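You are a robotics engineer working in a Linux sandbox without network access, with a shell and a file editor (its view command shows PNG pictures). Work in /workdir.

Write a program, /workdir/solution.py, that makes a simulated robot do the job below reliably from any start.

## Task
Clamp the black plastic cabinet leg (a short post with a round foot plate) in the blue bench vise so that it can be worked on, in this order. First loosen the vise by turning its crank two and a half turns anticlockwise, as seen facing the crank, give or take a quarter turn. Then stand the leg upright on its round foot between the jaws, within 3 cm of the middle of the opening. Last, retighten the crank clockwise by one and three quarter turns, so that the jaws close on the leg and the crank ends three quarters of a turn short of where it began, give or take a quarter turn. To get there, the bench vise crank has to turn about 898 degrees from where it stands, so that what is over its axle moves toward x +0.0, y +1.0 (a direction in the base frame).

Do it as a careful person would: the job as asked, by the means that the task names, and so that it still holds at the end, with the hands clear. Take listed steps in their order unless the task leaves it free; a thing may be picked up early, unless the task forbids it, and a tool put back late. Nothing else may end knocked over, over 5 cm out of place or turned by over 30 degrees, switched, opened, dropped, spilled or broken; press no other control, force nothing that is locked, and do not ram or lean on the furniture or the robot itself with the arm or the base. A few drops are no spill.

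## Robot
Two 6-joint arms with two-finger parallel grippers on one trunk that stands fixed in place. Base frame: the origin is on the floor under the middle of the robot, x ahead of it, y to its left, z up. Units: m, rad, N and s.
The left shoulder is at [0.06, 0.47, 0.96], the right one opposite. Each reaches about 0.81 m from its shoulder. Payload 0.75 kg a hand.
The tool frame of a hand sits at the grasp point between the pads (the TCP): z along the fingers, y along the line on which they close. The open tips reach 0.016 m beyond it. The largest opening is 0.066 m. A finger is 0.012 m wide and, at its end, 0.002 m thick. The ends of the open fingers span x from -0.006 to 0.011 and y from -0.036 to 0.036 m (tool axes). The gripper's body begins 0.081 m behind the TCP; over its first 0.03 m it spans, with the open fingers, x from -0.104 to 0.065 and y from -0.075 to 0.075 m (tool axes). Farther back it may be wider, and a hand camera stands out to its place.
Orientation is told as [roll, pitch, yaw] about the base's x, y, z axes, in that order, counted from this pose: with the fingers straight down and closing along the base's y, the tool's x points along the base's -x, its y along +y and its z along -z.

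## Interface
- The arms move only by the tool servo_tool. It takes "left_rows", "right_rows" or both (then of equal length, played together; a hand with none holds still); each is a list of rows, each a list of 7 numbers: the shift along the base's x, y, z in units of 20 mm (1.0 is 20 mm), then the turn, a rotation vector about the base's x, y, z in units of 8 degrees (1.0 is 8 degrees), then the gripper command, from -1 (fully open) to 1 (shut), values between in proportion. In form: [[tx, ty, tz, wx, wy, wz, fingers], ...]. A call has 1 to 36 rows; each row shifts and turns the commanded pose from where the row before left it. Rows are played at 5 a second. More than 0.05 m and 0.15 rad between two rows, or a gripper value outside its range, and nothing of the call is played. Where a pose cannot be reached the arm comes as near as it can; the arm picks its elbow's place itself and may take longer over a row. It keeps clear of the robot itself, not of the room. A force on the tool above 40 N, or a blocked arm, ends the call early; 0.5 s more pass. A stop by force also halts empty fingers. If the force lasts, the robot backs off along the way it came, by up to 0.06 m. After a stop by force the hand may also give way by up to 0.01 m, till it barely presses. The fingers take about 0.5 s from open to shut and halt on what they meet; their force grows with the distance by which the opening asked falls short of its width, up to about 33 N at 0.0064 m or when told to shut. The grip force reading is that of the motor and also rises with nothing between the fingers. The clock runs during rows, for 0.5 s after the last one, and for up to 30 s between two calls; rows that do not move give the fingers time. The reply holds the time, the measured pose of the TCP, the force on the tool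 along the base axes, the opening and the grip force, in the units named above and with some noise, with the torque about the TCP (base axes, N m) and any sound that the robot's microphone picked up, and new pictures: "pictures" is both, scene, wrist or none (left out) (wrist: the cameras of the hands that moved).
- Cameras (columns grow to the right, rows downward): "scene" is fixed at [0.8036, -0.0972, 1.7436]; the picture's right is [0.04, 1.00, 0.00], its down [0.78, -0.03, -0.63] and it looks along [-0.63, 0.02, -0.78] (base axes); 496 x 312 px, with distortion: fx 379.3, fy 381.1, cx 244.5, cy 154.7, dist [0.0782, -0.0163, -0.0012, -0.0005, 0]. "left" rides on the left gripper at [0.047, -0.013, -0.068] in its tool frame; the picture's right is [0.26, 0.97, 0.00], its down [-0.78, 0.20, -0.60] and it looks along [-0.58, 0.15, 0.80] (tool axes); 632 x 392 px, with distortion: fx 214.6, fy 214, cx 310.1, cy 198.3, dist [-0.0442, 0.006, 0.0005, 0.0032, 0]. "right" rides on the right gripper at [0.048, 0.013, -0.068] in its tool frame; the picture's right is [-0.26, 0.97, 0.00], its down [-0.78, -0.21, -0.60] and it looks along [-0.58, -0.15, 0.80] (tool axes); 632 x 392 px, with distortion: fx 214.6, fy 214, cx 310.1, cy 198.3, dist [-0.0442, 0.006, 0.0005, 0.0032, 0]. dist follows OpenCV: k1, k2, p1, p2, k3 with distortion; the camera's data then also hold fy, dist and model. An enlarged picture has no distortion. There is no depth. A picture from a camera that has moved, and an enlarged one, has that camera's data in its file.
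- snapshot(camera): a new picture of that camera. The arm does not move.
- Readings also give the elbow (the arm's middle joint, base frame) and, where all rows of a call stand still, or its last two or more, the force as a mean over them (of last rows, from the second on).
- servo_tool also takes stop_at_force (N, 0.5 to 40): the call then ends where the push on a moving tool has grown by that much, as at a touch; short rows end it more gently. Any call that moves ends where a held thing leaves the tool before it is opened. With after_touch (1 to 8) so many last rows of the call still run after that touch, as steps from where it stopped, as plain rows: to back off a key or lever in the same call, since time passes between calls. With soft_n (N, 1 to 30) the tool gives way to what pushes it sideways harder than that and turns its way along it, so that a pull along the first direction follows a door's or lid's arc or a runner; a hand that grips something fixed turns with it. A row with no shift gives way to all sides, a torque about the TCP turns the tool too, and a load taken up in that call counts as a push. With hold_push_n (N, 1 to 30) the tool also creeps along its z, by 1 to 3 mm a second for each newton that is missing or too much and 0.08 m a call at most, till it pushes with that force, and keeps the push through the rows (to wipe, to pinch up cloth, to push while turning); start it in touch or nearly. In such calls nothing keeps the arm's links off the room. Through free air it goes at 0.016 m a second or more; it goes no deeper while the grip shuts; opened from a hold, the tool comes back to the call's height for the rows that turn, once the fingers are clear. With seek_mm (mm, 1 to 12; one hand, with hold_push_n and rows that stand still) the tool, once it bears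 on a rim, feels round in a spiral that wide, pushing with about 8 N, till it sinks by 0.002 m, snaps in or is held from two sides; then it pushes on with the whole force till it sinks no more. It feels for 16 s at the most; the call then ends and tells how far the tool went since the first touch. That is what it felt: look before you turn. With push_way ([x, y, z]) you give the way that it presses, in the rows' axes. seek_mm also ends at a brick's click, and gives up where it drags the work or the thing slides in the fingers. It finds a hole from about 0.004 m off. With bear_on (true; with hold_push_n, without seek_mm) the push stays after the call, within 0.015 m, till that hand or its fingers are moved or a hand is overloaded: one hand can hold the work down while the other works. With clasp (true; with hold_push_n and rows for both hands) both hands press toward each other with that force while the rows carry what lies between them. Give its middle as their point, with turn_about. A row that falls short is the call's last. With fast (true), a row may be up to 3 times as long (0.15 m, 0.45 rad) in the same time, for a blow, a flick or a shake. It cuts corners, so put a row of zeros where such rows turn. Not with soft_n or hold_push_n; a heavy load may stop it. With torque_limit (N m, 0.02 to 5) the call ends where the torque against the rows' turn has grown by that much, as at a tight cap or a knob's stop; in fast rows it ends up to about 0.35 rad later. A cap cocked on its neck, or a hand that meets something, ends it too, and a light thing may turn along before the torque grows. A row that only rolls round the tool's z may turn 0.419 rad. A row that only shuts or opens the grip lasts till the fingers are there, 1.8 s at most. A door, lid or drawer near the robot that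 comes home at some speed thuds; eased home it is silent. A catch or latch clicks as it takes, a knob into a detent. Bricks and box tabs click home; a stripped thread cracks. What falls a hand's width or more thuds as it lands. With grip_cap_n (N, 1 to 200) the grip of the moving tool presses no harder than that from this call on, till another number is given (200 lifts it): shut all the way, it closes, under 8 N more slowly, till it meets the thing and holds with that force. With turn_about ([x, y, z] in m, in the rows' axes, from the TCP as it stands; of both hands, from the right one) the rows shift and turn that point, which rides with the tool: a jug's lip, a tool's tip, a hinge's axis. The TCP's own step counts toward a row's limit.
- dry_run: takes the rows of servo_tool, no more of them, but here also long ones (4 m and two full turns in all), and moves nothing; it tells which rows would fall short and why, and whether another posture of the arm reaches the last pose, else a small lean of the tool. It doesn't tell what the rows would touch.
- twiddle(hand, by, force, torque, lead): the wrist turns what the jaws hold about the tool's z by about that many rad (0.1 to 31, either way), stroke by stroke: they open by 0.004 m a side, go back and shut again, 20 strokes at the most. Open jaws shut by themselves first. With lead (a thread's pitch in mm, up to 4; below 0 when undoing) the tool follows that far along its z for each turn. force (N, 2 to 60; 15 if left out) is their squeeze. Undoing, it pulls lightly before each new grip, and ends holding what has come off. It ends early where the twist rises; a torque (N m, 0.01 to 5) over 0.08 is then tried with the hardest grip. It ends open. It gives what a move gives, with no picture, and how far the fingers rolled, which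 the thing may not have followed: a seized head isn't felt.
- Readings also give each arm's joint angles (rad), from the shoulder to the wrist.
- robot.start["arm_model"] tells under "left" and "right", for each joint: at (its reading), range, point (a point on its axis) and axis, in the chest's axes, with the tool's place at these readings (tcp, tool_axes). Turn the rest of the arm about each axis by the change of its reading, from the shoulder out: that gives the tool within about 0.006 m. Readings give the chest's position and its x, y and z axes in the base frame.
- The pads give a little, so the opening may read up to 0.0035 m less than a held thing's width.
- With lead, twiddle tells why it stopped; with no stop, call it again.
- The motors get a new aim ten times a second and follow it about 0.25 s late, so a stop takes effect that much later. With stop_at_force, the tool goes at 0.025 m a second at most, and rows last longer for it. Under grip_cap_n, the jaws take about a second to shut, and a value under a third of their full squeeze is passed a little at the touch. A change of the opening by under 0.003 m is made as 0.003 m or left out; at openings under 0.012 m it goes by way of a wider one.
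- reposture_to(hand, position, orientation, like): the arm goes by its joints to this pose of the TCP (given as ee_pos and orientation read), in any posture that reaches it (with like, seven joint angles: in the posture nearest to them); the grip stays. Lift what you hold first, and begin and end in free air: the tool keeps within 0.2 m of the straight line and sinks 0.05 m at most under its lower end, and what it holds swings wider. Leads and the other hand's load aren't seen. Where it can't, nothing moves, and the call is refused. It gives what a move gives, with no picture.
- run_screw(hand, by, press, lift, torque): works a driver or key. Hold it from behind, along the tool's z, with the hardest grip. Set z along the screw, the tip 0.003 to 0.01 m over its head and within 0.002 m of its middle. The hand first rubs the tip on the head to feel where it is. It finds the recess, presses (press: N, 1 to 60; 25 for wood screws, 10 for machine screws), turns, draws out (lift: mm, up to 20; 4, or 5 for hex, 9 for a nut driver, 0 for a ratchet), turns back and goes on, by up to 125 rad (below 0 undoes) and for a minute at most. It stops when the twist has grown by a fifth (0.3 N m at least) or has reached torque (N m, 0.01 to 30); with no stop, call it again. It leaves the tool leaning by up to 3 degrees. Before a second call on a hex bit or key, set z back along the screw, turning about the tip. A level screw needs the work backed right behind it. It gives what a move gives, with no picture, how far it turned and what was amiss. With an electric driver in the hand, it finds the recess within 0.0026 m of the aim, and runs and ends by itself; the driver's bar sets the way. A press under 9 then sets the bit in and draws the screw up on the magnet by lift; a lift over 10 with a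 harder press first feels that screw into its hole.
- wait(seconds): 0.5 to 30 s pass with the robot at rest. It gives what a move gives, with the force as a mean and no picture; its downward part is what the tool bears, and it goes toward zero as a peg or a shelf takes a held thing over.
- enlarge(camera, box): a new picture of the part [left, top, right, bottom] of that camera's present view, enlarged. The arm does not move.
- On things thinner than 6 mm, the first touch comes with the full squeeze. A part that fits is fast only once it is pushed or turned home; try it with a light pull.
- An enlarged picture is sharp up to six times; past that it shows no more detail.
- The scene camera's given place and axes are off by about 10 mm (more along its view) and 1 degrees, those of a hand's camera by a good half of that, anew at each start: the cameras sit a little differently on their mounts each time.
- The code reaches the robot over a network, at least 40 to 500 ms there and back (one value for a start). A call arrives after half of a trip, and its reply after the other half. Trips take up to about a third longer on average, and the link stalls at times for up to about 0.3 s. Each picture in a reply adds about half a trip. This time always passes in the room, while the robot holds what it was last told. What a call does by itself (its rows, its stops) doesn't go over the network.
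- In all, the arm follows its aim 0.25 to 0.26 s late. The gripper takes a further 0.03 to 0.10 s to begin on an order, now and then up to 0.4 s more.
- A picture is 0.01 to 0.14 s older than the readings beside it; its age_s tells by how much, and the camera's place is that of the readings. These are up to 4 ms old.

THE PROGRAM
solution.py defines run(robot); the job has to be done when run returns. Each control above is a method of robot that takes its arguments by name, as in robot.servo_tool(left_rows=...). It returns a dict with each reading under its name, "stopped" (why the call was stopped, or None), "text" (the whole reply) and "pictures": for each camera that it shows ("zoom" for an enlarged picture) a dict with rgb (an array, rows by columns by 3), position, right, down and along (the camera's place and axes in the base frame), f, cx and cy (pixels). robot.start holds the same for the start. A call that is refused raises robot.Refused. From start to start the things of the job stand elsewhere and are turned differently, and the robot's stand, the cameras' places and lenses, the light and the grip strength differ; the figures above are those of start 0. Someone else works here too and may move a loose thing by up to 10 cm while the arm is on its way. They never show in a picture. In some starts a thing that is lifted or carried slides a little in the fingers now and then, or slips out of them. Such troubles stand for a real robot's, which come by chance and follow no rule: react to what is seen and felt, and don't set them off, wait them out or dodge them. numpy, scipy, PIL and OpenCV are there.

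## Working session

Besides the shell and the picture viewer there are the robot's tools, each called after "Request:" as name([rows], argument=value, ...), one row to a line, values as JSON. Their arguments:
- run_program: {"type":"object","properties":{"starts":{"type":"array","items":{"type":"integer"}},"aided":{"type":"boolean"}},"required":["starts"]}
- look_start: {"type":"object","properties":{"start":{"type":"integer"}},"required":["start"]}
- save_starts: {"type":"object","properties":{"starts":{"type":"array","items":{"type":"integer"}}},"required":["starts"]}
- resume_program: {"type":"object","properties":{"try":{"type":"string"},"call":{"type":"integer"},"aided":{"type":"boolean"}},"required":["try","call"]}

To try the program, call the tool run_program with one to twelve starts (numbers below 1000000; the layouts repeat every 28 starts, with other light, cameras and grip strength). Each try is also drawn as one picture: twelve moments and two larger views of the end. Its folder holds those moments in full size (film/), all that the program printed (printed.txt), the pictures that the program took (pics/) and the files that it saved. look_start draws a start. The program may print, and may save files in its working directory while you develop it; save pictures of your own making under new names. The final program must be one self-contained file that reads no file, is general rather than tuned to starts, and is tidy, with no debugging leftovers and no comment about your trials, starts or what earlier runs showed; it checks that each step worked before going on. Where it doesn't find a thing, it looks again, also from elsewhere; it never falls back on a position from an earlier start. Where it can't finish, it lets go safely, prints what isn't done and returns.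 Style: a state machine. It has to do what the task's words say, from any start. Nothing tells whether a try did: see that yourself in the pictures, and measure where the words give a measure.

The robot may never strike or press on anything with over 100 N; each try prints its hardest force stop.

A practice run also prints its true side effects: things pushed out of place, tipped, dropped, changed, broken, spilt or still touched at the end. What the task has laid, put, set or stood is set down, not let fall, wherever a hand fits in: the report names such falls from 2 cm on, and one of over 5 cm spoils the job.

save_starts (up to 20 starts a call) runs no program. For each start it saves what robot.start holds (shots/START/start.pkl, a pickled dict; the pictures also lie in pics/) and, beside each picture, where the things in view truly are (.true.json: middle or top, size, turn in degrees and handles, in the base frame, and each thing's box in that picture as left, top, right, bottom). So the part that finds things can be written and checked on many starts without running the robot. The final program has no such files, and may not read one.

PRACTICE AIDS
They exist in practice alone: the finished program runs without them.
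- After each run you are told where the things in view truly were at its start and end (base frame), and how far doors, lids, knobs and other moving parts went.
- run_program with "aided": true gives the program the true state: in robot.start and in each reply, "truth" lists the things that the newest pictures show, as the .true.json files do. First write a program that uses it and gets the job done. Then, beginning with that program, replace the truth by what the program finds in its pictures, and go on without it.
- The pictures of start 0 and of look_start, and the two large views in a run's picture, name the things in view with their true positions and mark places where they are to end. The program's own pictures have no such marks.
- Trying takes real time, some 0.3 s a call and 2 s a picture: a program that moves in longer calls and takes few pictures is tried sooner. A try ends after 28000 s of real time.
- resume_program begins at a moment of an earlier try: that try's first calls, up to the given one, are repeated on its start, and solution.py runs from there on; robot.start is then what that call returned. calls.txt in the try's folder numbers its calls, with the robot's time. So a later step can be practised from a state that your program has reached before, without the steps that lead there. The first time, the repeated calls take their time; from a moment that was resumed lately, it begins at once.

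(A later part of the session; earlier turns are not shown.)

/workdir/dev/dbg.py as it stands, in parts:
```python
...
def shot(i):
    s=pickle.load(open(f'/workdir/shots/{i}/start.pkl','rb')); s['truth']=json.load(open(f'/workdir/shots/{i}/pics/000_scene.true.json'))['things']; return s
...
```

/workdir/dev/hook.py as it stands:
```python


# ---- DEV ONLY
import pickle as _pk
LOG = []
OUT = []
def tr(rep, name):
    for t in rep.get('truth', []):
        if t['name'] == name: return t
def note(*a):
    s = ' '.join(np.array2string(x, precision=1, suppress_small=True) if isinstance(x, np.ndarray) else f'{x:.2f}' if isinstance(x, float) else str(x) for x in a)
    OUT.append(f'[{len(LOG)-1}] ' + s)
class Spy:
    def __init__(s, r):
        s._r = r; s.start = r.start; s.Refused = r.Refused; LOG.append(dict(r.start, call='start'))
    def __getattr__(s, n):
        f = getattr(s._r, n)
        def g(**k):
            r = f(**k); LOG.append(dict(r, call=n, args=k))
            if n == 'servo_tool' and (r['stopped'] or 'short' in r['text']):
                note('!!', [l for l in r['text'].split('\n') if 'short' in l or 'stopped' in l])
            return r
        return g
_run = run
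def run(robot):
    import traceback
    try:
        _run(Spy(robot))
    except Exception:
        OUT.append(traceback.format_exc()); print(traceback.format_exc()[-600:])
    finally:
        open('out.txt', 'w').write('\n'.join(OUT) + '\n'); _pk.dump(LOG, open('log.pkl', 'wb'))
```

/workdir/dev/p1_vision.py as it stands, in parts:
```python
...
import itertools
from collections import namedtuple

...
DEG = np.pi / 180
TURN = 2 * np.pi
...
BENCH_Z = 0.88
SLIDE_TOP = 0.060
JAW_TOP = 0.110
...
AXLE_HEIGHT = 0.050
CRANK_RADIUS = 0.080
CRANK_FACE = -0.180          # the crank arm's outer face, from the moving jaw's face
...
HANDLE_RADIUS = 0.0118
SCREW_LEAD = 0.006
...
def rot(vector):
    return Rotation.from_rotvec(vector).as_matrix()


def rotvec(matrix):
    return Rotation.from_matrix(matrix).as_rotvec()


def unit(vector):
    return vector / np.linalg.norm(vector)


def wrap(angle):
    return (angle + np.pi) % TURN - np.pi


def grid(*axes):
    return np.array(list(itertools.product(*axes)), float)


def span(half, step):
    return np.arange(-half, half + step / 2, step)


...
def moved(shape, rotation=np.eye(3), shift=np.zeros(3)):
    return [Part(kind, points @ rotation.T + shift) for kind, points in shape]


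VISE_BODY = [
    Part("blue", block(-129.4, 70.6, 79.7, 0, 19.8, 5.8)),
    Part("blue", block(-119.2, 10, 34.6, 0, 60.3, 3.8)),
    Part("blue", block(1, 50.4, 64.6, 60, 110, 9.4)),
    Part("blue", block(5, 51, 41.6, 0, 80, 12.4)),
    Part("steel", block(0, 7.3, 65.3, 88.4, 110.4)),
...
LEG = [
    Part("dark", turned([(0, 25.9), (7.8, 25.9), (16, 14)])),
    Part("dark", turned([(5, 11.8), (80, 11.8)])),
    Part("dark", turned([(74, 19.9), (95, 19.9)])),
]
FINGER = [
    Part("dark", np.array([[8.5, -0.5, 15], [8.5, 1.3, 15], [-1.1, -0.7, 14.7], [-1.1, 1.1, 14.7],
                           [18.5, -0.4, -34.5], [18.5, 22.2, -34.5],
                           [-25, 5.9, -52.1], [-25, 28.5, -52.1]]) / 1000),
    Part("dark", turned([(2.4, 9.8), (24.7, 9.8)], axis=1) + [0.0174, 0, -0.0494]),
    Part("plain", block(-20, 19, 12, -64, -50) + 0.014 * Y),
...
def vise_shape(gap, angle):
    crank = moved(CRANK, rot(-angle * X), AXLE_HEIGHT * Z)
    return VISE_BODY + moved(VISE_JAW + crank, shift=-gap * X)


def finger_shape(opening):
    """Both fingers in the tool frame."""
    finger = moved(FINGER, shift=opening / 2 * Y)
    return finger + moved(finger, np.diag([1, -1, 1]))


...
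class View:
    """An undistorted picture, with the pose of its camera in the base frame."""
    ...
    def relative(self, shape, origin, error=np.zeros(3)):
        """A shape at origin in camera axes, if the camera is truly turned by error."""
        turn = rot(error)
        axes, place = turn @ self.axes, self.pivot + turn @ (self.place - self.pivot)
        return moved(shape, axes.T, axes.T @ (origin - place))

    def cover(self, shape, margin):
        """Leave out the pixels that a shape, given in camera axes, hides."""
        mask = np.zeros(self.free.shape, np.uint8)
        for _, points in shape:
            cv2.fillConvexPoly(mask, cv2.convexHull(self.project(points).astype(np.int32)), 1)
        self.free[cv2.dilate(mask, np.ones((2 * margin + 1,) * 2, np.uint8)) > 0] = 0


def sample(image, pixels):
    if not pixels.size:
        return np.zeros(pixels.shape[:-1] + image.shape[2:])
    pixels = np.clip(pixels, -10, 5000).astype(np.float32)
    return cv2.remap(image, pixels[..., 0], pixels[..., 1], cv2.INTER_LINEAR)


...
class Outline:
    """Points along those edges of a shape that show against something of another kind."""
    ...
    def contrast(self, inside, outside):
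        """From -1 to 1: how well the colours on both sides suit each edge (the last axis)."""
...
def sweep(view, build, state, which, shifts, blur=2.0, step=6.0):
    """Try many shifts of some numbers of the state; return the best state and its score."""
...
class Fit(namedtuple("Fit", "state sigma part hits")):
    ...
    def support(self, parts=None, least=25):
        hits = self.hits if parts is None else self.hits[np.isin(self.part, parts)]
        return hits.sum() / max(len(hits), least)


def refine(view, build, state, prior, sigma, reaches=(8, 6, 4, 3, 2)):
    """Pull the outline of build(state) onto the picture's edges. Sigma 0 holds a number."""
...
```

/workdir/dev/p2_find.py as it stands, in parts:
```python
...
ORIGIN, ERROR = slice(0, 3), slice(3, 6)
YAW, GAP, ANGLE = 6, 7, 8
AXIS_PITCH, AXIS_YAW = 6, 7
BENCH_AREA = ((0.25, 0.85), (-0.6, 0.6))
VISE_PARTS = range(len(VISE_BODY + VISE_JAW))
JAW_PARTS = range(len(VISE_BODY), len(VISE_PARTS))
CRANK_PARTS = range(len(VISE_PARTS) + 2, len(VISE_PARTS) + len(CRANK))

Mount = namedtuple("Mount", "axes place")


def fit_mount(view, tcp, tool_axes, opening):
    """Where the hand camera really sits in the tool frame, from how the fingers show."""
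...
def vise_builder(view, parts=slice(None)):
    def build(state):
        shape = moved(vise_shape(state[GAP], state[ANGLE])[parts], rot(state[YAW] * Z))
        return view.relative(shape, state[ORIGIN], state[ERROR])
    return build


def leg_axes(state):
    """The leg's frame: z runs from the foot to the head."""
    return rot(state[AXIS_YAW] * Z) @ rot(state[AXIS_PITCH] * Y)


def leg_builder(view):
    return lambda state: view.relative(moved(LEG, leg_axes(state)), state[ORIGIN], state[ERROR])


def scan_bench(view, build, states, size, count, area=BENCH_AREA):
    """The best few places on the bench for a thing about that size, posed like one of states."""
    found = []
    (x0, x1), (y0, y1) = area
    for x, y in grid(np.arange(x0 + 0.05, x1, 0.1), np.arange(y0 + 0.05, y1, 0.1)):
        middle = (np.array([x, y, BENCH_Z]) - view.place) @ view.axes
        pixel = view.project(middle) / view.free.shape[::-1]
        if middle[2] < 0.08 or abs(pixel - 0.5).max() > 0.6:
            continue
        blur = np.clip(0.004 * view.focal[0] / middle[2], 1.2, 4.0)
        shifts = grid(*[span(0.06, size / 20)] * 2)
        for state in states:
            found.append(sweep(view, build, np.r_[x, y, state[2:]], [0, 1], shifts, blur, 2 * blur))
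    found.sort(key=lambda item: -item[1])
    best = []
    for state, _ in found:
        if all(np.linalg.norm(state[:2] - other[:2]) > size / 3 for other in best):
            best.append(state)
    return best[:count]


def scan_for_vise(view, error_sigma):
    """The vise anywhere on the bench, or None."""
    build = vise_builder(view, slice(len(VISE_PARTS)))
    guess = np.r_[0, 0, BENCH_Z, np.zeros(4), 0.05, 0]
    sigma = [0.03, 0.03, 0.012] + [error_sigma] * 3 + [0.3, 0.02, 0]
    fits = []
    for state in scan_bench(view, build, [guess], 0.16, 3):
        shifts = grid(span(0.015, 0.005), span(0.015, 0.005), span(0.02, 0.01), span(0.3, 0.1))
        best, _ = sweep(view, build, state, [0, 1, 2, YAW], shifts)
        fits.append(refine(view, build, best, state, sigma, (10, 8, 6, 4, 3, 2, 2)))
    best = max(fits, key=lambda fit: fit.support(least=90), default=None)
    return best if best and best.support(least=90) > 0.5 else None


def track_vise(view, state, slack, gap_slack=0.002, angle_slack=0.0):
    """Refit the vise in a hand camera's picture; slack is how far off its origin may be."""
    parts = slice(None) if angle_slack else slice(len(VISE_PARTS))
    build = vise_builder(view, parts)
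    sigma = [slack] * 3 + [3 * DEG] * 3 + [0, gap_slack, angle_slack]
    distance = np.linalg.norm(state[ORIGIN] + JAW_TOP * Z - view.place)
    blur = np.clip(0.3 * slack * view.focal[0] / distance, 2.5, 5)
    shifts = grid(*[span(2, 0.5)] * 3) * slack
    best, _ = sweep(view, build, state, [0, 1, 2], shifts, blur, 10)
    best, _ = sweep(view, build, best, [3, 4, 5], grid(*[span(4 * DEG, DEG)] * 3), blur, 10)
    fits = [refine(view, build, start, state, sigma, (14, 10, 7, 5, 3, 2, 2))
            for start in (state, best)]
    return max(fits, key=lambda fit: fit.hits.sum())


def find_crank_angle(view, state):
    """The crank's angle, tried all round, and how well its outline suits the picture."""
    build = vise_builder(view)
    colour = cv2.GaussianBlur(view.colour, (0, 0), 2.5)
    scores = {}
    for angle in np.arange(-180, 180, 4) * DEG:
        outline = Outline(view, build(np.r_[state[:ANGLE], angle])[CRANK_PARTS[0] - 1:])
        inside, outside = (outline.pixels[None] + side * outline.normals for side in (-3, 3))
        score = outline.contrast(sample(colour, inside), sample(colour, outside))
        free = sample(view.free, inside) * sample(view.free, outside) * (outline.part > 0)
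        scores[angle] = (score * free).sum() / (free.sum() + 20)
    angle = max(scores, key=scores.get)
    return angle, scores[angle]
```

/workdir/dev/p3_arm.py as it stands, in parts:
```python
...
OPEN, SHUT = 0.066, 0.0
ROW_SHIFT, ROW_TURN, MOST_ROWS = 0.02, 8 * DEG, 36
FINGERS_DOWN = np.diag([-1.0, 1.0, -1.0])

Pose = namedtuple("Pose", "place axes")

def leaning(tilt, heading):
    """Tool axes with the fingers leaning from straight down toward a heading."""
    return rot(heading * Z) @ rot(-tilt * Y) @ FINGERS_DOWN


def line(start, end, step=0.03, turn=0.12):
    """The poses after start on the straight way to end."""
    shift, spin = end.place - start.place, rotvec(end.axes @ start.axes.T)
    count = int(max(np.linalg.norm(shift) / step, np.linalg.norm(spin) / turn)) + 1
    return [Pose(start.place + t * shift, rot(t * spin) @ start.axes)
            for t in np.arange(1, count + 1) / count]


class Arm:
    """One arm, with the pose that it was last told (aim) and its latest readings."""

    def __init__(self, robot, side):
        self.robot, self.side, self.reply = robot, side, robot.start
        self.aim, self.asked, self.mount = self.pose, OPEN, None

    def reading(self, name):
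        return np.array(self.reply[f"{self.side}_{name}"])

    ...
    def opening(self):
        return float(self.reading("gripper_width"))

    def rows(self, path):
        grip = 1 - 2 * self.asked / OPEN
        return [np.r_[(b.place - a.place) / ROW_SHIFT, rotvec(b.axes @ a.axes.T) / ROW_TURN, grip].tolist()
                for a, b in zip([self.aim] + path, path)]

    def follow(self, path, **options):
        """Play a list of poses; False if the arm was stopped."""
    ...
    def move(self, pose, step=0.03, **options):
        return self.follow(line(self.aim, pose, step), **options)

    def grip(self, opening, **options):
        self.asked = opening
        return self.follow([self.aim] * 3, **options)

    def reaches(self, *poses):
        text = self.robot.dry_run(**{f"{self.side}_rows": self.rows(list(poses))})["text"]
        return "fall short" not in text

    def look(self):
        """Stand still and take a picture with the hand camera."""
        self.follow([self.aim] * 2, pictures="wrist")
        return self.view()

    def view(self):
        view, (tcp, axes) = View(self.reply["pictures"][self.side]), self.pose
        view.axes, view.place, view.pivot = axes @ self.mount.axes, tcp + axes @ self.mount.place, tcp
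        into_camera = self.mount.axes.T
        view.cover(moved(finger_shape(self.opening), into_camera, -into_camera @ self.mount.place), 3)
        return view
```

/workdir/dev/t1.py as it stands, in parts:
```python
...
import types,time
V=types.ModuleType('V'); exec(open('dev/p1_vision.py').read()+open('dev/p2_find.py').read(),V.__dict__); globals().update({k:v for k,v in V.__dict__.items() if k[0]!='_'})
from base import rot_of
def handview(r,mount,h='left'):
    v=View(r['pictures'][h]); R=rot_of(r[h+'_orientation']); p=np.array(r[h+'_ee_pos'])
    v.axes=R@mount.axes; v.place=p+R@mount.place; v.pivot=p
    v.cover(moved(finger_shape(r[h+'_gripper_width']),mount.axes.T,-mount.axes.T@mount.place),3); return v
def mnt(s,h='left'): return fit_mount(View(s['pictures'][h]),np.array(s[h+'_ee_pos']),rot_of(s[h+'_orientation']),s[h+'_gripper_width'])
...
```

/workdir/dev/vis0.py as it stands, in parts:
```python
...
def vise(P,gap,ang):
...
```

View /workdir/v/a.png

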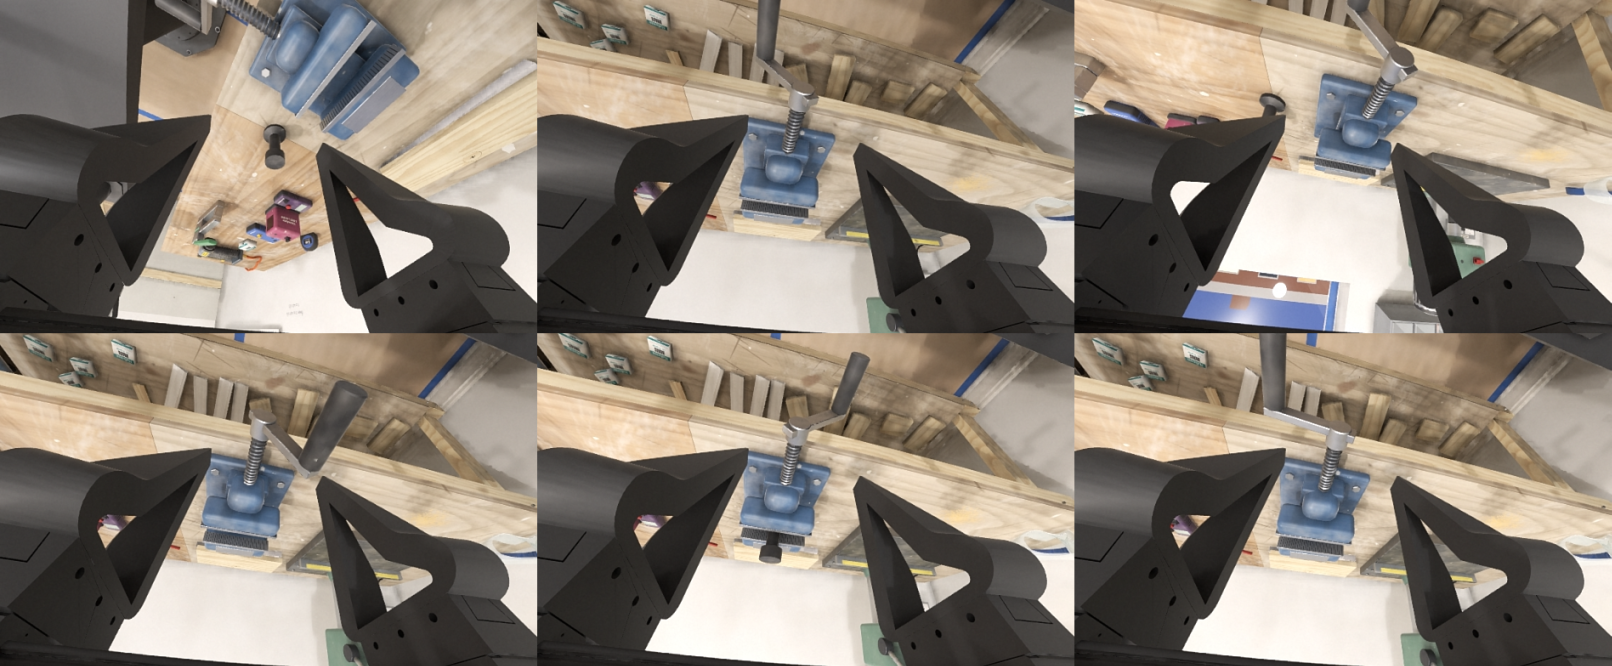

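```bash
cd /workdir; python - <<'EOF'
s=open('dev/p2_find.py').read()
s=s.replace('''AXIS_PITCH, AXIS_YAW = 6, 7
''','''LEAN = slice(6, 8)
''')
s=s.replace('''def leg_axes(state):
    """The leg's frame: z runs from the foot to the head."""
    return rot(state[AXIS_YAW] * Z) @ rot(state[AXIS_PITCH] * Y)


def leg_builder(view):
    return lambda state: view.relative(moved(LEG, leg_axes(state)), state[ORIGIN], state[ERROR])
''','''def leg_axes(state):
    """The leg's frame, with z from the foot to the head; LEAN is its turn from upright."""
    return rot(np.r_[state[LEAN], 0])


def leg_builder(view, vise=None):
    """The leg alone, or together with the vise that may hide part of it."""
    others = [] if vise is None else vise_builder(view, slice(len(VISE_PARTS)))(vise)
    return lambda state: view.relative(moved(LEG, leg_axes(state)), state[ORIGIN], state[ERROR]) + others
''')
s+='''

def track_leg(view, state, sigma, vise=None):
    """Refit the leg; sigma holds the uncertainty of each number of its state."""
    distance = np.linalg.norm(state[ORIGIN] - view.place)
    blur = np.clip(0.003 * view.focal[0] / distance, 1.2, 4)
    shifts = grid(*[span(2.5, 0.25) * s for s in sigma[:2]], span(2, 1) * sigma[2])
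    best, _ = sweep(view, leg_builder(view), state, [0, 1, 2], shifts, blur, 2 * blur)
    reaches = np.maximum(blur * np.array([3, 2, 1.5, 1, 0.5]), 2)
    fits = [refine(view, leg_builder(view, vise), start, state, sigma, reaches) for start in (state, best)]
    return max(fits, key=lambda fit: fit.support(LEG_PARTS))


def scan_for_leg(view, guesses, area):
    """The best fit of the leg on the bench, posed like one of the guesses, or None."""
    fits = []
    for state in scan_bench(view, leg_builder(view), guesses, 0.06, 4, area):
        lean_sigma = 0.2 if state[LEAN].any() else 0
        fits.append(track_leg(view, state, [0.006] * 3 + [DEG] * 3 + [lean_sigma] * 2))
    return sorted(fits, key=lambda fit: -fit.support(LEG_PARTS))
'''
s=s.replace('''JAW_PARTS = range(len(VISE_BODY), len(VISE_PARTS))
''','''JAW_PARTS = range(len(VISE_BODY), len(VISE_PARTS))
LEG_PARTS = range(len(LEG))
''')
open('dev/p2_find.py','w').write(s)
EOF
cat > dev/t3.py <<'EOF'
from t1 import *
for i in range(int(sys.argv[1]),int(sys.argv[2])):
    s=shot(i); c=np.array(tr(s,'cabinet leg')['centre'])-[0,0,0.047]; T=tr(s,'bench vise throat')['top']; t=time.time()
    area=((T[0]-0.15,T[0]+0.25),(T[1]-0.45,T[1]+0.25)); m,_=mnt(s); out=[]
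    for v in (View(s['pictures']['scene']),handview(s,m)):
        fs=scan_for_leg(v,[np.r_[0,0,BENCH_Z,np.zeros(5)]],area)
        out.append(' '.join(f"{((f.state[:2]-c[:2])*1000).round()}{f.support(LEG_PARTS):.2f}/{len(f.hits)}" for f in fs[:2]))
    print(i,' | '.join(out),round(time.time()-t,1))
EOF
export OMP_NUM_THREADS=1 OPENBLAS_NUM_THREADS=1; (python dev/t3.py 0 20 > v/o1.txt &  python dev/t3.py 20 40 > v/o2.txt; wait); cat v/o1.txt v/o2.txt
```

```text
0 [ 14. -18.]1.00/25 [ -1. 167.]0.31/29 | [ -8. -11.]0.57/42 [ 32. 190.]0.39/38 1.4
1 [26.  5.]1.00/32 [112. 220.]0.32/34 | [ -7. -10.]0.90/42 [-62. 267.]0.44/34 1.4
2 [ 3. -6.]1.00/30 [-154.  106.]0.46/28 | [  5. -31.]0.68/31 [ -1. 245.]0.33/45 1.5
3 [16. -2.]1.00/25 [-144.  178.]0.36/25 | [-117.  225.]0.54/28 [-66. 274.]0.35/46 1.4
4 [17. -1.]1.00/36 [ 71. 189.]0.36/23 | [-15. 306.]0.43/28 [-174.  489.]0.27/59 1.3
5 [-17.   2.]1.00/25 [19. 21.]0.50/26 | [-35. -10.]0.52/17 [-149.  228.]0.40/19 1.3
6 [2. 8.]1.00/31 [-59. -10.]0.48/29 | [14. 15.]0.64/72 [ 61. 270.]0.33/42 1.4
7 [15. 15.]1.00/27 [36. 12.]0.96/28 | [ 33. 302.]0.39/46 [-89. 226.]0.32/34 1.5
8 [-29.  17.]1.00/34 [ 5. 14.]1.00/35 | [-164.  251.]0.37/30 [ 67. 218.]0.30/43 1.5
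9 [-5. -2.]0.81/27 [ 77. 146.]0.59/27 | [-76. 180.]0.50/26 [-97. 225.]0.29/41 1.4
10 [ 2. 10.]0.96/24 [-25. 253.]0.52/25 | [ 90. 244.]0.37/43 [156. 181.]0.34/29 1.6
11 [ 48. -27.]0.80/20 [118. 225.]0.36/21 | [-35. 315.]0.40/35 [-191.  256.]0.39/31 1.4
12 [12. 23.]1.00/25 [43. 23.]0.28/25 | [113. 407.]0.31/39 [-49. 209.]0.28/32 1.4
13 [-10.  -3.]1.00/31 [-73. 218.]0.31/32 | [ -1. 288.]0.32/41 [-60. 263.]0.24/24 1.3
14 [-1.  5.]1.00/26 [ 87. 199.]0.38/29 | [-159. -132.]0.40/22 [-110.  233.]0.39/38 1.4
15 [ 19. -13.]0.96/24 [ 41. -30.]0.96/24 | [ 44. 256.]0.36/25 [-55. 282.]0.29/31 1.4
16 [11. -2.]1.00/30 [ 92. 464.]0.40/19 | [-33.  -3.]0.94/35 [-10. 294.]0.36/25 1.4
17 [ 5. 13.]0.92/23 [ -4. 328.]0.35/26 | [105. 307.]0.44/23 [ 14. 355.]0.33/42 1.3
18 [  8. -13.]1.00/29 [45. 72.]0.37/30 | [-116.  220.]0.44/23 [-61. 263.]0.32/37 1.5
19 [  4. -13.]1.00/27 [ 32. -18.]1.00/25 | [-50. 183.]0.29/31 [116. 391.]0.25/40 1.3
20 [  7. -12.]0.81/36 [ 63. -16.]0.28/39 | [ 5. -3.]1.00/29 [ 31. 315.]0.31/45 1.5
21 [34. -5.]1.00/33 [-86. 365.]0.35/31 | [19. -3.]0.72/18 [ 19. 307.]0.44/24 1.5
22 [6. 6.]0.84/21 [ 91. 236.]0.40/19 | [-10.  43.]0.52/18 [ -1. 333.]0.40/25 1.4
23 [10. -1.]0.93/28 [194. 335.]0.38/29 | [-99. 254.]0.52/23 [ 76. 270.]0.30/40 1.5
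24 [-10.   2.]0.89/28 [-28. 171.]0.61/28 | [ 9. 12.]0.89/35 [-85. 126.]0.43/49 1.4
25 [-11. -23.]1.00/30 [15.  2.]1.00/31 | [10.  9.]0.72/18 [-85. 307.]0.33/40 1.4
26 [-18.  -6.]1.00/35 [-88.  -6.]0.45/33 | [  9. -54.]0.56/19 [-163.  258.]0.36/28 1.4
27 [-7. 11.]0.97/33 [-151.  250.]0.37/30 | [ 36. 212.]0.50/36 [-27. 149.]0.40/21 1.4
28 [14.  7.]0.92/23 [135. 175.]0.44/23 | [ 11. -34.]0.56/34 [-48. 172.]0.36/53 1.4
29 [-0.  6.]1.00/34 [-36. 277.]0.48/31 | [-6. -8.]0.84/21 [170. 445.]0.37/35 1.5
30 [-51.   9.]0.93/27 [43. -9.]0.54/26 | [-81. 231.]0.26/27 [140. 180.]0.21/33 1.6
31 [4. 4.]0.90/30 [ 50. -11.]0.28/24 | [-63. 272.]0.40/45 [-61. 246.]0.28/47 1.5
32 [ 1. -4.]1.00/25 [ 174. -165.]0.32/20 | [-26. 292.]0.39/38 [ 47. 256.]0.30/27 1.3
33 [16. -0.]0.84/21 [-14. 288.]0.32/23 | [-88. 278.]0.30/66 [-30. 177.]0.20/54 1.3
34 [-22. -22.]0.88/22 [ 96. 156.]0.40/21 | [13. 30.]0.84/22 [-121.  304.]0.44/34 1.3
35 [-21.   3.]1.00/28 [-12. 191.]0.30/30 | [ 32. 301.]0.41/46 [ 99. 263.]0.36/47 1.4
36 [17.  2.]0.96/24 [41. 16.]0.92/24 | [-161.  122.]0.31/55 [-91. 231.]0.26/65 1.3
37 [10.  6.]0.91/32 [-156.  106.]0.43/28 | [7. 9.]0.59/41 [ -5. 250.]0.40/23 1.4
38 [-7. -5.]1.00/34 [ 93. 150.]0.32/16 | [-97. 198.]0.52/25 [-153.  144.]0.26/31 1.4
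39 [-4. 19.]0.88/22 [ 69. 259.]0.40/24 | [-166.  178.]0.29/59 [106. 478.]0.27/41 1.3
```

```bash
cd /workdir; python - <<'EOF'
s=open('dev/p2_find.py').read()
s=s.replace('''    return sorted(fits, key=lambda fit: -fit.support(LEG_PARTS))
''','''    best = max(fits, key=lambda fit: fit.support(LEG_PARTS), default=None)
    return best if best and best.support(LEG_PARTS) > 0.7 else None
''')
i=s.index('def find_crank_angle'); j=s.index('def track_leg')
s=s[:i]+'''def crank_scores(view, state):
    """How well the crank's outline suits the picture at each of CRANK_ANGLES."""
    build = vise_builder(view, slice(CRANK_PARTS[0] - 1, None))
    colour = cv2.GaussianBlur(view.colour, (0, 0), 1.5)
    nudges = grid(*[span(3, 1.5)] * 2)[:, None]
    scores = []
    for angle in CRANK_ANGLES:
        outline = Outline(view, build(np.r_[state[:ANGLE], angle]))
        inside, outside = (outline.pixels + nudges + side * outline.normals for side in (-2.5, 2.5))
        score = outline.contrast(sample(colour, inside), sample(colour, outside))
        free = sample(view.free, inside) * sample(view.free, outside) * (outline.part > 0)
        scores.append(((score * free).sum(1) / (free.sum(1) + 20)).max())
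    return np.array(scores)


'''+s[j:]
s=s.replace('''
Mount = namedtuple''','''CRANK_ANGLES = np.arange(-180, 180, 4) * DEG

Mount = namedtuple''')
s=s.replace('''def leg_builder(''','''def lean_onto(axis):
    """The rotation vector of the shortest turn from upright onto axis."""
    return np.cross(Z, axis) / np.sinc(np.arccos(np.clip(axis[2], -0.999, 1)) / np.pi)


def leg_builder(''')
s=s.replace('''    fits = [refine(view, build, start, state, sigma, (14, 10, 7, 5, 3, 2, 2))
''','''    best, _ = sweep(view, build, best, [GAP], span(2, 0.2)[:, None] * gap_slack)
    fits = [refine(view, build, start, state, sigma, (14, 10, 7, 5, 3, 2, 2))
''')
open('dev/p2_find.py','w').write(s)

s=open('dev/p3_arm.py').read()
s=s.replace('''FINGERS_DOWN = np.diag([-1.0, 1.0, -1.0])
''','''FINGERS_DOWN = np.diag([-1.0, 1.0, -1.0])
WRIST_TO_TCP, WRIST_REACH = 0.2, 0.592
''')
s=s.replace('''class Arm:''','''def backed(pose, distance):
    return Pose(pose.place - distance * pose.axes[:, 2], pose.axes)


def raised(pose, height):
    return Pose(pose.place + height * Z, pose.axes)


def hand_points(opening):
    """Points all over the fingers, the gripper's body and the camera, in the tool frame."""
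    corners = [points for _, points in finger_shape(opening)]
    fingers = [(points[:, None] * t + points * (1 - t)).reshape(-1, 3)
               for points in corners[::len(FINGER)] for t in (0.25, 0.5)]
    body = grid(np.linspace(-0.104, 0.065, 12), span(0.075, 0.015), (-0.081, -0.111))
    camera = grid((0.03, 0.05, 0.07), span(0.04, 0.02), (-0.064, -0.09))
    return np.vstack(corners + fingers + [body, camera])


def clearance(points, shape):
    """About how near the points come to the shape."""
    solids = [ConvexHull(corners).equations for _, corners in shape]
    return min((points @ planes[:, :3].T + planes[:, 3]).max(1).min() for planes in solids)


class Arm:''')
s=s.replace('''        self.aim, self.asked, self.mount = self.pose, OPEN, None
''','''        self.aim, self.asked, self.mount = self.pose, OPEN, None
        shoulder = robot.start["arm_model"][side]["point"][1]
        self.shoulder = np.add(robot.start["chest position"], shoulder)
''')
s=s.replace('''    def grip(self''','''    def travel(self, pose, height):
        """Go to a pose by a way that stays at least that high in between."""
        corners = [self.aim] + [raised(p, max(height - p.place[2], 0)) for p in (self.aim, pose)] + [pose]
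        return self.follow([p for a, b in zip(corners, corners[1:]) for p in line(a, b, 0.025)])

    def settle(self, pose, tolerance=0.0012, step=0.01, **options):
        """Move, and make up for the soft joints until the readings show the pose."""
        for _ in range(5):
            place, axes = self.pose
            turn = pose.axes @ axes.T
            if np.linalg.norm(pose.place - place) < tolerance and np.linalg.norm(rotvec(turn)) < DEG:
                break
            aim = Pose(self.aim.place + pose.place - place, turn @ self.aim.axes)
            if not self.follow(line(self.aim, aim, step) + [aim] * 2, **options):
                return False
        return True

    def grip(self''')
s=s.replace('''        text = self.robot.dry_run(**{f"{self.side}_rows": self.rows(list(poses))})["text"]
''','''        if any(np.linalg.norm(backed(p, WRIST_TO_TCP).place - self.shoulder) > WRIST_REACH for p in poses):
            return False
        text = self.robot.dry_run(**{f"{self.side}_rows": self.rows(list(poses))})["text"]
''')
s=s.replace('''    def look(self):''','''    def bearing(self, spot):
        """The heading from the shoulder to a spot."""
        return np.arctan2(spot[1] - self.shoulder[1], spot[0] - self.shoulder[0])

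    def calibrate(self):
        """Find the hand camera's true mount from the latest picture; False if unsure."""
        self.mount, support = fit_mount(View(self.reply["pictures"][self.side]), *self.pose, self.opening)
        return support > 0.6

    def look(self):''')
open('dev/p3_arm.py','w').write(s)
EOF
cat > dev/p4_job.py <<'EOF'


# -------------------------------------------------------------------------------- the job

LOOSE = 898 * DEG            # crank positions, from where the crank began
TIGHT = 270 * DEG
TIGHTEST = 215 * DEG
SAFE_Z = 1.07                # the hand travels above the vise and its crank
FORK = 0.031                 # the opening that pushes the handle without gripping it
GRIP_HEIGHT = 0.085          # the middle of the leg's head

Hold = namedtuple("Hold", "foot axis")   # the held leg in the tool frame


class GiveUp(Exception):
    """The job cannot be finished."""


class Job:
    """A state machine: each state is a method that returns the next one, or None at the end."""

    def __init__(self, robot):
        self.robot, self.arm = robot, Arm(robot, "left")
        self.vise = self.leg = self.hold = self.grasp = self.first_angle = None
        self.placed = self.tightened = False

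    def run(self):
        visits, state = Counter(), self.calibrate
        while state:
            visits[state] += 1
            note('STATE', state.__name__) #DEV
            if visits[state] > 12:
                raise GiveUp(f"{state.__name__} keeps failing")
            state = state()

    # ---- the vise

    def at_vise(self, x, y, z):
        return self.vise[ORIGIN] + rot(self.vise[YAW] * Z) @ [x, y, z]

    def in_vise(self, point):
        """A point's place from the middle of the opening, on the slide."""
        return (point - self.at_vise(-self.vise[GAP] / 2, 0, SLIDE_TOP)) @ rot(self.vise[YAW] * Z)

    def attitude(self, tilt, heading):
        """The tool axes to ask for so that the fingers truly lean like that."""
        return rot(-self.vise[ERROR]) @ leaning(tilt, heading)

    def watch_vise(self, view, slack, gap_slack=0.002, least=0.5):
        fit = track_vise(view, self.vise, slack, gap_slack)
        dev_vise(fit) #DEV
        if fit.support() > least:
            self.vise = fit.state
        return fit.support() > least

    def look_toward(self, spot, distance, heading):
        """A picture with the fingers pointing at a spot from as steeply above as they can."""
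        for tilt in np.arange(15, 70, 10) * DEG:
            pose = backed(Pose(spot, leaning(tilt, heading)), distance)
            pose = raised(pose, max(SAFE_Z - pose.place[2], 0))
            if self.arm.reaches(pose):
                self.arm.travel(pose, SAFE_Z)
                break
        return self.arm.look()

    def scene(self):
        return View(self.robot.snapshot(camera="scene")["pictures"]["scene"])

    def calibrate(self):
        if self.arm.calibrate():
            return self.find_vise
        aim = self.arm.aim
        self.arm.move(Pose(aim.place, rot(20 * DEG * Z) @ aim.axes), pictures="wrist")
        return self.calibrate

    def find_vise(self):
        for guess in self.vise_guesses():
            spot = guess[ORIGIN] + [-0.04, 0, JAW_TOP]
            view = self.look_toward(spot, 0.17, guess[YAW] - 75 * DEG)
            fit = scan_for_vise(view, 3 * DEG, around(spot, 0.15))
            if fit:
                self.vise = fit.state
                if self.watch_vise(view, 0.005, 0.015):
                    return self.read_crank
        raise GiveUp("the vise is nowhere to be seen")

    def vise_guesses(self):
        for view, sigma in ((self.scene(), DEG), (self.arm.look(), 3 * DEG)):
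            fit = scan_for_vise(view, sigma, BENCH_AREA)
            if fit:
                yield fit.state
        for y in (0.3, 0.1, 0.45):
            yield np.r_[0.5, y, BENCH_Z, np.zeros(6)]

    # ---- the crank

    @property
    def turned(self):
        return self.vise[ANGLE] - self.first_angle

    def read_crank(self):
        """Measure the crank's angle, from more places if need be, and choose the next step."""
        scores = np.zeros(len(CRANK_ANGLES))
        for side in (0, -0.06, 0.06):
            hub = self.at_vise(CRANK_FACE - self.vise[GAP], side, AXLE_HEIGHT)
            view = self.look_toward(hub - 0.015 * X, 0.145, self.vise[YAW] - 3 * side)
            if not self.watch_vise(view, 0.01):
                continue
            scores += crank_scores(view, self.vise)
            angle = CRANK_ANGLES[scores.argmax()]
            rival = scores[abs(wrap(CRANK_ANGLES - angle)) > 25 * DEG].max()
            note('crank', round(angle / DEG), float(scores.max()), float(rival)) #DEV
            if scores.max() > rival + 0.15:
                break
        if not scores.any():
            return self.find_vise
        self.vise[ANGLE] += wrap(angle - self.vise[ANGLE])
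        fit = track_vise(view, self.vise, 0.003, angle_slack=3 * DEG)
        dev_vise(fit) #DEV
        if fit.support() > 0.5:
            self.vise = fit.state
        if self.first_angle is None:
            self.first_angle = self.vise[ANGLE]
        if not self.placed:
            return self.find_leg if abs(self.turned - LOOSE) < 30 * DEG else self.loosen
        if self.tightened and TIGHTEST - 20 * DEG < self.turned < TIGHT + 45 * DEG:
            return self.check_leg
        return self.tighten

    def loosen(self):
        self.tightened = False
        if self.take_handle():
            self.turn_crank(self.first_angle + LOOSE)
        self.leave_handle()
        return self.read_crank

    def tighten(self):
        if self.take_handle() and self.turn_crank(self.first_angle + TIGHT):
            self.tightened = self.snug_crank()
        self.leave_handle()
        return self.read_crank

    def handle_pose(self, angle, depth):
        """The pose that has the handle between the pads, that much behind the TCP."""
        gap = self.vise[GAP] + SCREW_LEAD * (angle - self.vise[ANGLE]) / TURN
        spot = self.at_vise(CRANK_FACE - gap - 0.04, CRANK_RADIUS * np.sin(angle),
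                            AXLE_HEIGHT + CRANK_RADIUS * np.cos(angle))
        pose = backed(Pose(spot, self.attitude(self.crank_tilt, self.vise[YAW])), -depth)
        return raised(pose, max(self.crank_floor - pose.place[2], 0))

    def note_angle(self, angle):
        self.vise[GAP] += SCREW_LEAD * (angle - self.vise[ANGLE]) / TURN
        self.vise[ANGLE] = angle

    def holds_handle(self):
        return 0.012 < self.arm.opening < 0.028

    def take_handle(self):
        """Find a way round the circle that clears the robot's deck, and grip the handle."""
        lowest = self.vise[ORIGIN][2] + AXLE_HEIGHT - CRANK_RADIUS
        circle = self.first_angle + LOOSE + np.arange(-24, 1) * 15 * DEG
        for lift, tilt in grid((-0.004, 0, 0.003, 0.006, 0.009), (35, 42, 28)):
            self.crank_floor, self.crank_tilt = lowest + lift, tilt * DEG
            if self.arm.reaches(*[self.handle_pose(angle, 0.014) for angle in circle]):
                break
        note('crank way', float(lift), float(tilt), float(self.crank_floor)) #DEV
        pose = self.handle_pose(self.vise[ANGLE], 0.006)
        self.arm.asked = OPEN
        arrived = self.arm.travel(raised(pose, 0.04), SAFE_Z) and self.arm.move(pose, 0.01)
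        return arrived and self.arm.grip(SHUT) and self.holds_handle()

    def turn_crank(self, target):
        """Turn by quarters: over the top and bottom the loose fingers push the handle, and at
        the sides they grip it. The handle rolls between them there, so they let go in time."""
        arm = self.arm
        for _ in range(16):
            angle = self.vise[ANGLE]
            way = np.sign(target - angle)
            quarter = round(angle / (TURN / 4) + 0.15 * way)
            middle, gripped = quarter * TURN / 4, quarter % 2
            end = middle + way * (50 if gripped else 57) * DEG
            last = way * (end - target) > 0
            end = target + way * 6 * DEG if last else end
            if not gripped:
                depths = (0.003, 0.003)
            else:
                depths = (0.0, 0.012) if way * np.sin(middle) > 0 else (0.014, 0.009)
            count = int(abs(end - angle) / (9 * DEG)) + 2
            path = [self.handle_pose(*step) for step in np.linspace((angle, depths[0]), (end, depths[1]), count)]
            arm.grip(FORK + 0.004)
            arm.move(path[0], 0.01)
            if gripped:
                arm.grip(SHUT)
                dev_crank(self, 'grip') #DEV
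                if not self.holds_handle():
                    return False
            else:
                arm.asked = FORK
            if not arm.follow(path[1:]) or (gripped and not self.holds_handle()):
                self.note_angle((angle + end) / 2)
                return False
            self.note_angle(self.felt_angle(end, 0 if gripped else way * (FORK / 2 - HANDLE_RADIUS)))
            dev_crank(self, 'side' if gripped else 'fork') #DEV
            if last:
                return True
        return False

    def felt_angle(self, near, play):
        """The crank angle that suits the hand's place; play is how far the handle trails."""
        _, y, z = (self.arm.pose.place - self.at_vise(0, 0, AXLE_HEIGHT)) @ rot(self.vise[YAW] * Z)
        if abs(np.cos(near)) < 0.5:
            return near + wrap(np.arctan2(y, z + 0.008) - near)
        upright = round(near / np.pi) * np.pi
        return upright + np.arcsin(np.clip((y * np.cos(upright) - play) / CRANK_RADIUS, -1, 1))

    def snug_crank(self):
        """Turn on in small steps until the jaws press on the leg and the handle stops following."""
        arm, angle = self.arm, self.vise[ANGLE]
        arm.grip(FORK + 0.004)
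        arm.move(self.handle_pose(angle, 0.010), 0.01)
        arm.grip(SHUT)
        if not self.holds_handle():
            return False
        free = arm.follow([self.handle_pose(angle - k * 6 * DEG, 0.010) for k in (1, 2, 3)])
        angle -= 18 * DEG
        while free and angle > self.first_angle + TIGHTEST:
            angle -= 7 * DEG
            before = arm.pose.place
            free = arm.move(self.handle_pose(angle, 0.010), 0.006)
            free = free and np.linalg.norm(arm.pose.place - before) > 0.65 * 7 * DEG * CRANK_RADIUS
            dev_crank(self, 'snug') #DEV
        self.note_angle(angle + 10 * DEG)
        return self.holds_handle()

    def leave_handle(self):
        self.arm.grip(0.05)
        self.arm.move(raised(self.arm.aim, SAFE_Z - self.arm.aim.place[2]), 0.015)
        self.arm.asked = OPEN

    # ---- the leg

    def standing(self, error):
        return [np.r_[0, 0, BENCH_Z, error, 0, 0]]

    def leg_spots(self):
        """Places worth a close look for the leg."""
        fit = scan_for_leg(self.scene(), self.standing(np.zeros(3)), around(self.vise[ORIGIN] - 0.1 * Y, 0.3))
        if fit:
            yield fit.state[ORIGIN]
        for x, y in ((0, -0.17), (0, -0.33), (-0.05, 0.17)):
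            yield self.at_vise(x, y, 0)

    def find_leg(self):
        for spot in self.leg_spots():
            view = self.look_toward(spot + 0.05 * Z, 0.2, self.arm.bearing(spot))
            fit = scan_for_leg(view, self.standing(self.vise[ERROR]), around(spot, 0.15))
            dev_leg('scan', fit) #DEV
            if fit:
                self.leg = fit.state
                return self.pick_leg
        raise GiveUp("the leg is nowhere to be seen")

    def hand_clears_vise(self, pose, opening):
        shape = moved(vise_shape(self.vise[GAP], self.vise[ANGLE]), rot(self.vise[YAW] * Z), self.vise[ORIGIN])
        points = pose.place + hand_points(opening) @ (rot(self.vise[ERROR]) @ pose.axes).T
        return clearance(points, shape) > 0.008

    def slot_heading(self, tilt):
        """A heading at which the hand can stand the leg in the vise, looking along the jaws."""
        head = self.at_vise(-self.vise[GAP] / 2, 0, SLIDE_TOP + GRIP_HEIGHT)
        for heading in self.vise[YAW] - np.array([90, 75, 60, 45]) * DEG:
            pose = Pose(head, self.attitude(tilt, heading))
            if self.arm.reaches(raised(pose, 0.085), pose):
                return heading
        return None

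    def plan_grasp(self):
        """The steepest lean, and a heading, at which the hand can take the leg by its head."""
        head = self.leg[ORIGIN] + GRIP_HEIGHT * Z
        for tilt in np.arange(20, 56, 5) * DEG:
            for heading in self.arm.bearing(head) + np.array([0, -15, 15, -30, 30, -45, -60]) * DEG:
                pose = Pose(head, self.attitude(tilt, heading))
                way = [backed(pose, 0.11), backed(pose, 0.05), pose, raised(pose, 0.02)]
                if all(self.hand_clears_vise(p, OPEN) for p in way) and self.arm.reaches(*way):
                    self.heading = self.slot_heading(tilt)
                    if self.heading is None:
                        break
                    return tilt, heading
        raise GiveUp("the leg is out of reach")

    def pick_leg(self):
        arm = self.arm
        self.tilt, heading = self.plan_grasp()
        note('grasp', round(self.tilt / DEG), round(heading / DEG), round(self.heading / DEG)) #DEV

        def grasp():
            return Pose(self.leg[ORIGIN] + GRIP_HEIGHT * Z, rot(-self.leg[ERROR]) @ leaning(self.tilt, heading))

        arm.travel(backed(grasp(), 0.11), SAFE_Z)
        for distance in (0.045, 0, 0):
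            fit = track_leg(arm.look(), self.leg, [0.008, 0.008, 0.004] + [DEG] * 3 + [0, 0])
            dev_leg('near', fit) #DEV
            if fit.support(LEG_PARTS) < 0.55:
                arm.move(backed(arm.aim, 0.05))
                return self.find_leg
            self.leg = fit.state
            arm.settle(backed(grasp(), distance), 0.002)
        tcp, axes = arm.pose
        axes = rot(self.leg[ERROR]) @ axes
        self.hold = Hold((self.leg[ORIGIN] - tcp) @ axes, Z @ axes)
        arm.grip(SHUT)
        arm.move(raised(arm.aim, 0.02), 0.007)
        if self.watch_hold(arm.look()):
            return self.place_leg
        return self.lost_leg

    def held_leg(self):
        """The state of the leg in the fingers."""
        tcp, axes = self.arm.pose
        axes = rot(self.vise[ERROR]) @ axes
        return np.r_[tcp + axes @ self.hold.foot, self.vise[ERROR], lean_onto(axes @ self.hold.axis)[:2]]

    def watch_hold(self, view, vise=None):
        """See how the leg sits in the fingers now; False if it is no longer there."""
        if not 0.018 < self.arm.opening < 0.046:
            return False
        fit = track_leg(view, self.held_leg(), [0.004] * 3 + [0] * 3 + [3 * DEG] * 2, vise)
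        dev_leg('held', fit) #DEV
        if fit.support(LEG_PARTS) > 0.45:
            tcp, axes = self.arm.pose
            axes = rot(self.vise[ERROR]) @ axes
            self.hold = Hold((fit.state[ORIGIN] - tcp) @ axes, leg_axes(fit.state)[:, 2] @ axes)
        return True

    def lost_leg(self):
        self.arm.grip(OPEN)
        self.hold = None
        return self.find_leg

    def carrying_pose(self, foot):
        """The pose that has the held leg upright with its foot there."""
        axes = leaning(self.tilt, self.heading)
        axes = rot(-lean_onto(axes @ self.hold.axis)) @ axes
        return Pose(foot - axes @ self.hold.foot, rot(-self.vise[ERROR]) @ axes)

    def place_leg(self):
        arm = self.arm

        def over_slide(y, height):
            return self.carrying_pose(self.at_vise(-self.vise[GAP] / 2, y, SLIDE_TOP + height))

        top = over_slide(0.04, 0.08)
        rise = top.place[2] - arm.aim.place[2]
        inward = arm.shoulder - arm.aim.place
        for back in np.arange(0, 0.12, 0.02):
            up = Pose(arm.aim.place + rise * Z + back * unit(inward * [1, 1, 0]), arm.aim.axes)
            if arm.reaches(up):
                break
        if not (arm.move(up, 0.015) and arm.move(top, 0.02)):
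            return self.lost_leg
        for y, height in ((0.03, 0.062), (0.025, 0.056), (0.015, 0.036), (0.008, 0.018), (0.003, 0.004), (0.003, -0.001)):
            view = arm.look()
            view.cover(leg_builder(view)(self.held_leg()), 3)
            self.watch_vise(view, 0.005, 0.001, 0.4)
            if not self.watch_hold(arm.view(), self.vise):
                return self.lost_leg
            note('foot', self.in_vise(self.held_leg()[ORIGIN]) * 1000, self.held_leg()[LEAN] / DEG, dev_foot(self)) #DEV
            arm.settle(over_slide(y, height), 0.0012 if height > 0 else 0.003, 0.005)
        note('down', self.in_vise(self.held_leg()[ORIGIN]) * 1000, self.held_leg()[LEAN] / DEG, dev_foot(self)) #DEV
        arm.grip(OPEN)
        self.hold = None
        arm.move(backed(arm.aim, 0.05), 0.012)
        return self.check_leg

    def check_leg(self):
        """Look whether the leg stands upright in the middle of the opening."""
        middle = self.at_vise(-self.vise[GAP] / 2, 0, SLIDE_TOP)
        self.placed = False
        for heading in self.vise[YAW] - np.array([80, 50, 20]) * DEG:
            view = self.look_toward(middle + 0.06 * Z, 0.11, heading)
            self.watch_vise(view, 0.008)
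            guess = np.r_[self.at_vise(-self.vise[GAP] / 2, 0, SLIDE_TOP), self.vise[ERROR], 0, 0]
            fit = track_leg(view, guess, [0.003, 0.01, 0.001] + [0] * 3 + [2 * DEG] * 2, self.vise)
            dev_leg('check', fit) #DEV
            if (fit.support(LEG_PARTS) > 0.55 and np.linalg.norm(fit.state[LEAN]) < 6 * DEG
                    and np.linalg.norm(self.in_vise(fit.state[ORIGIN])) < 0.025):
                self.placed = True
                break
        return None if self.placed and self.tightened else self.read_crank


def run(robot):
    job = Job(robot)
    try:
        job.run()
        print("Done: the leg is clamped upright in the vise.")
    except GiveUp as reason:
        print(f"Not finished: {reason}.")
EOF
python - <<'EOF'
s=open('/workdir/dev/p2_find.py').read()
s=s.replace("def scan_bench(view, build, states, size, count, area=BENCH_AREA):","def around(spot, half):\n    return [(middle - half, middle + half) for middle in spot[:2]]\n\n\ndef scan_bench(view, build, states, size, count, area):")
s=s.replace("def scan_for_vise(view, error_sigma):","def scan_for_vise(view, error_sigma, area):").replace('"""The vise anywhere on the bench, or None."""','"""The vise in that area of the bench, or None."""').replace("[guess], 0.16, 3)","[guess], 0.16, 3, area)")
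open('/workdir/dev/p2_find.py','w').write(s)
s=open('/workdir/dev/p1_vision.py').read()
s=s.replace("from collections import namedtuple","from collections import Counter, namedtuple")
open('/workdir/dev/p1_vision.py','w').write(s)
s=open('/workdir/dev/hook.py').read()
s=s.replace("class Spy:",'''TRUE = {}
def dev_vise(f):
    O = TRUE.get('O', 0)
    note(' vise', (f.state[:3] - O) * 1000, f.state[3:6] / DEG, 'yaw', float(f.state[6] / DEG), 'gap', float(f.state[GAP] * 1000), 'ang', round(f.state[ANGLE] / DEG), 'sup', float(f.support()), len(f.hits))
def last_truth(name):
    for r in LOG[::-1]:
        if 'truth' in r: return tr(r, name)
def dev_leg(what, f):
    l = last_truth('cabinet leg')
    if f is None: return note(' leg', what, None, l and (l['centre'], l['tilt']))
    c = f.state[:3] + leg_axes(f.state)[:, 2] * 0.0475
    note(' leg', what, (c - (l['centre'] if l else 0)) * 1000, 'e', f.state[3:6] / DEG, 'lean', f.state[6:8] / DEG, 'sup', float(f.support(LEG_PARTS)), int(np.isin(f.part, LEG_PARTS).sum()), l and (l['centre'], l['tilt']))
def dev_foot(job):
    l = last_truth('cabinet leg')
    return l and f"true {((np.array(l['centre']) - TRUE['O'] - [-0.029, 0, 0.1075]) * 1000).round(1)} tilt {l['tilt']} w {job.arm.opening*1000:.1f} F {job.arm.reading('wrist_force').round()}"
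def dev_crank(job, what):
    arm = job.arm; c = tr(arm.reply, 'bench vise crank')
    note('  ', what, 'est', round(job.vise[ANGLE] / DEG), 'true', c and round(3378 - c['now'] - 138), 'h-p', c and ((np.array(c['handles'][0]) - arm.pose.place) * 1000).round(), 'lag', ((arm.pose.place - arm.aim.place) * 1000).round(),
         'F', arm.reading('wrist_force').round(), 'w', arm.opening * 1000)
class Spy:''')
s=s.replace("LOG.append(dict(r.start, call='start'))","LOG.append(dict(r.start, call='start'))\n        t = tr(r.start, 'bench vise throat')\n        if t: TRUE['O'] = np.array(t['top']) + [0.0495, 0, -0.06]")
s=s.replace("'short' in r['text']","'out of reach' in r['text']").replace("if 'short' in l or","if 'out of reach' in l or")
open('/workdir/dev/hook.py','w').write(s)
EOF
cat > dev/mk.sh <<'EOF'
#!/bin/bash
# mk.sh dev | final
cd /workdir
if [ "$1" = final ]; then cat dev/p1_vision.py dev/p2_find.py dev/p3_arm.py dev/p4_job.py | grep -v '#DEV$' > solution.py
else cat dev/p1_vision.py dev/p2_find.py dev/p3_arm.py dev/p4_job.py $2 dev/hook.py > solution.py; fi
python -c "import solution"; rm -rf __pycache__; wc -l solution.py
EOF
chmod +x dev/mk.sh; dev/mk.sh dev
```

```text
1054 solution.py
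```

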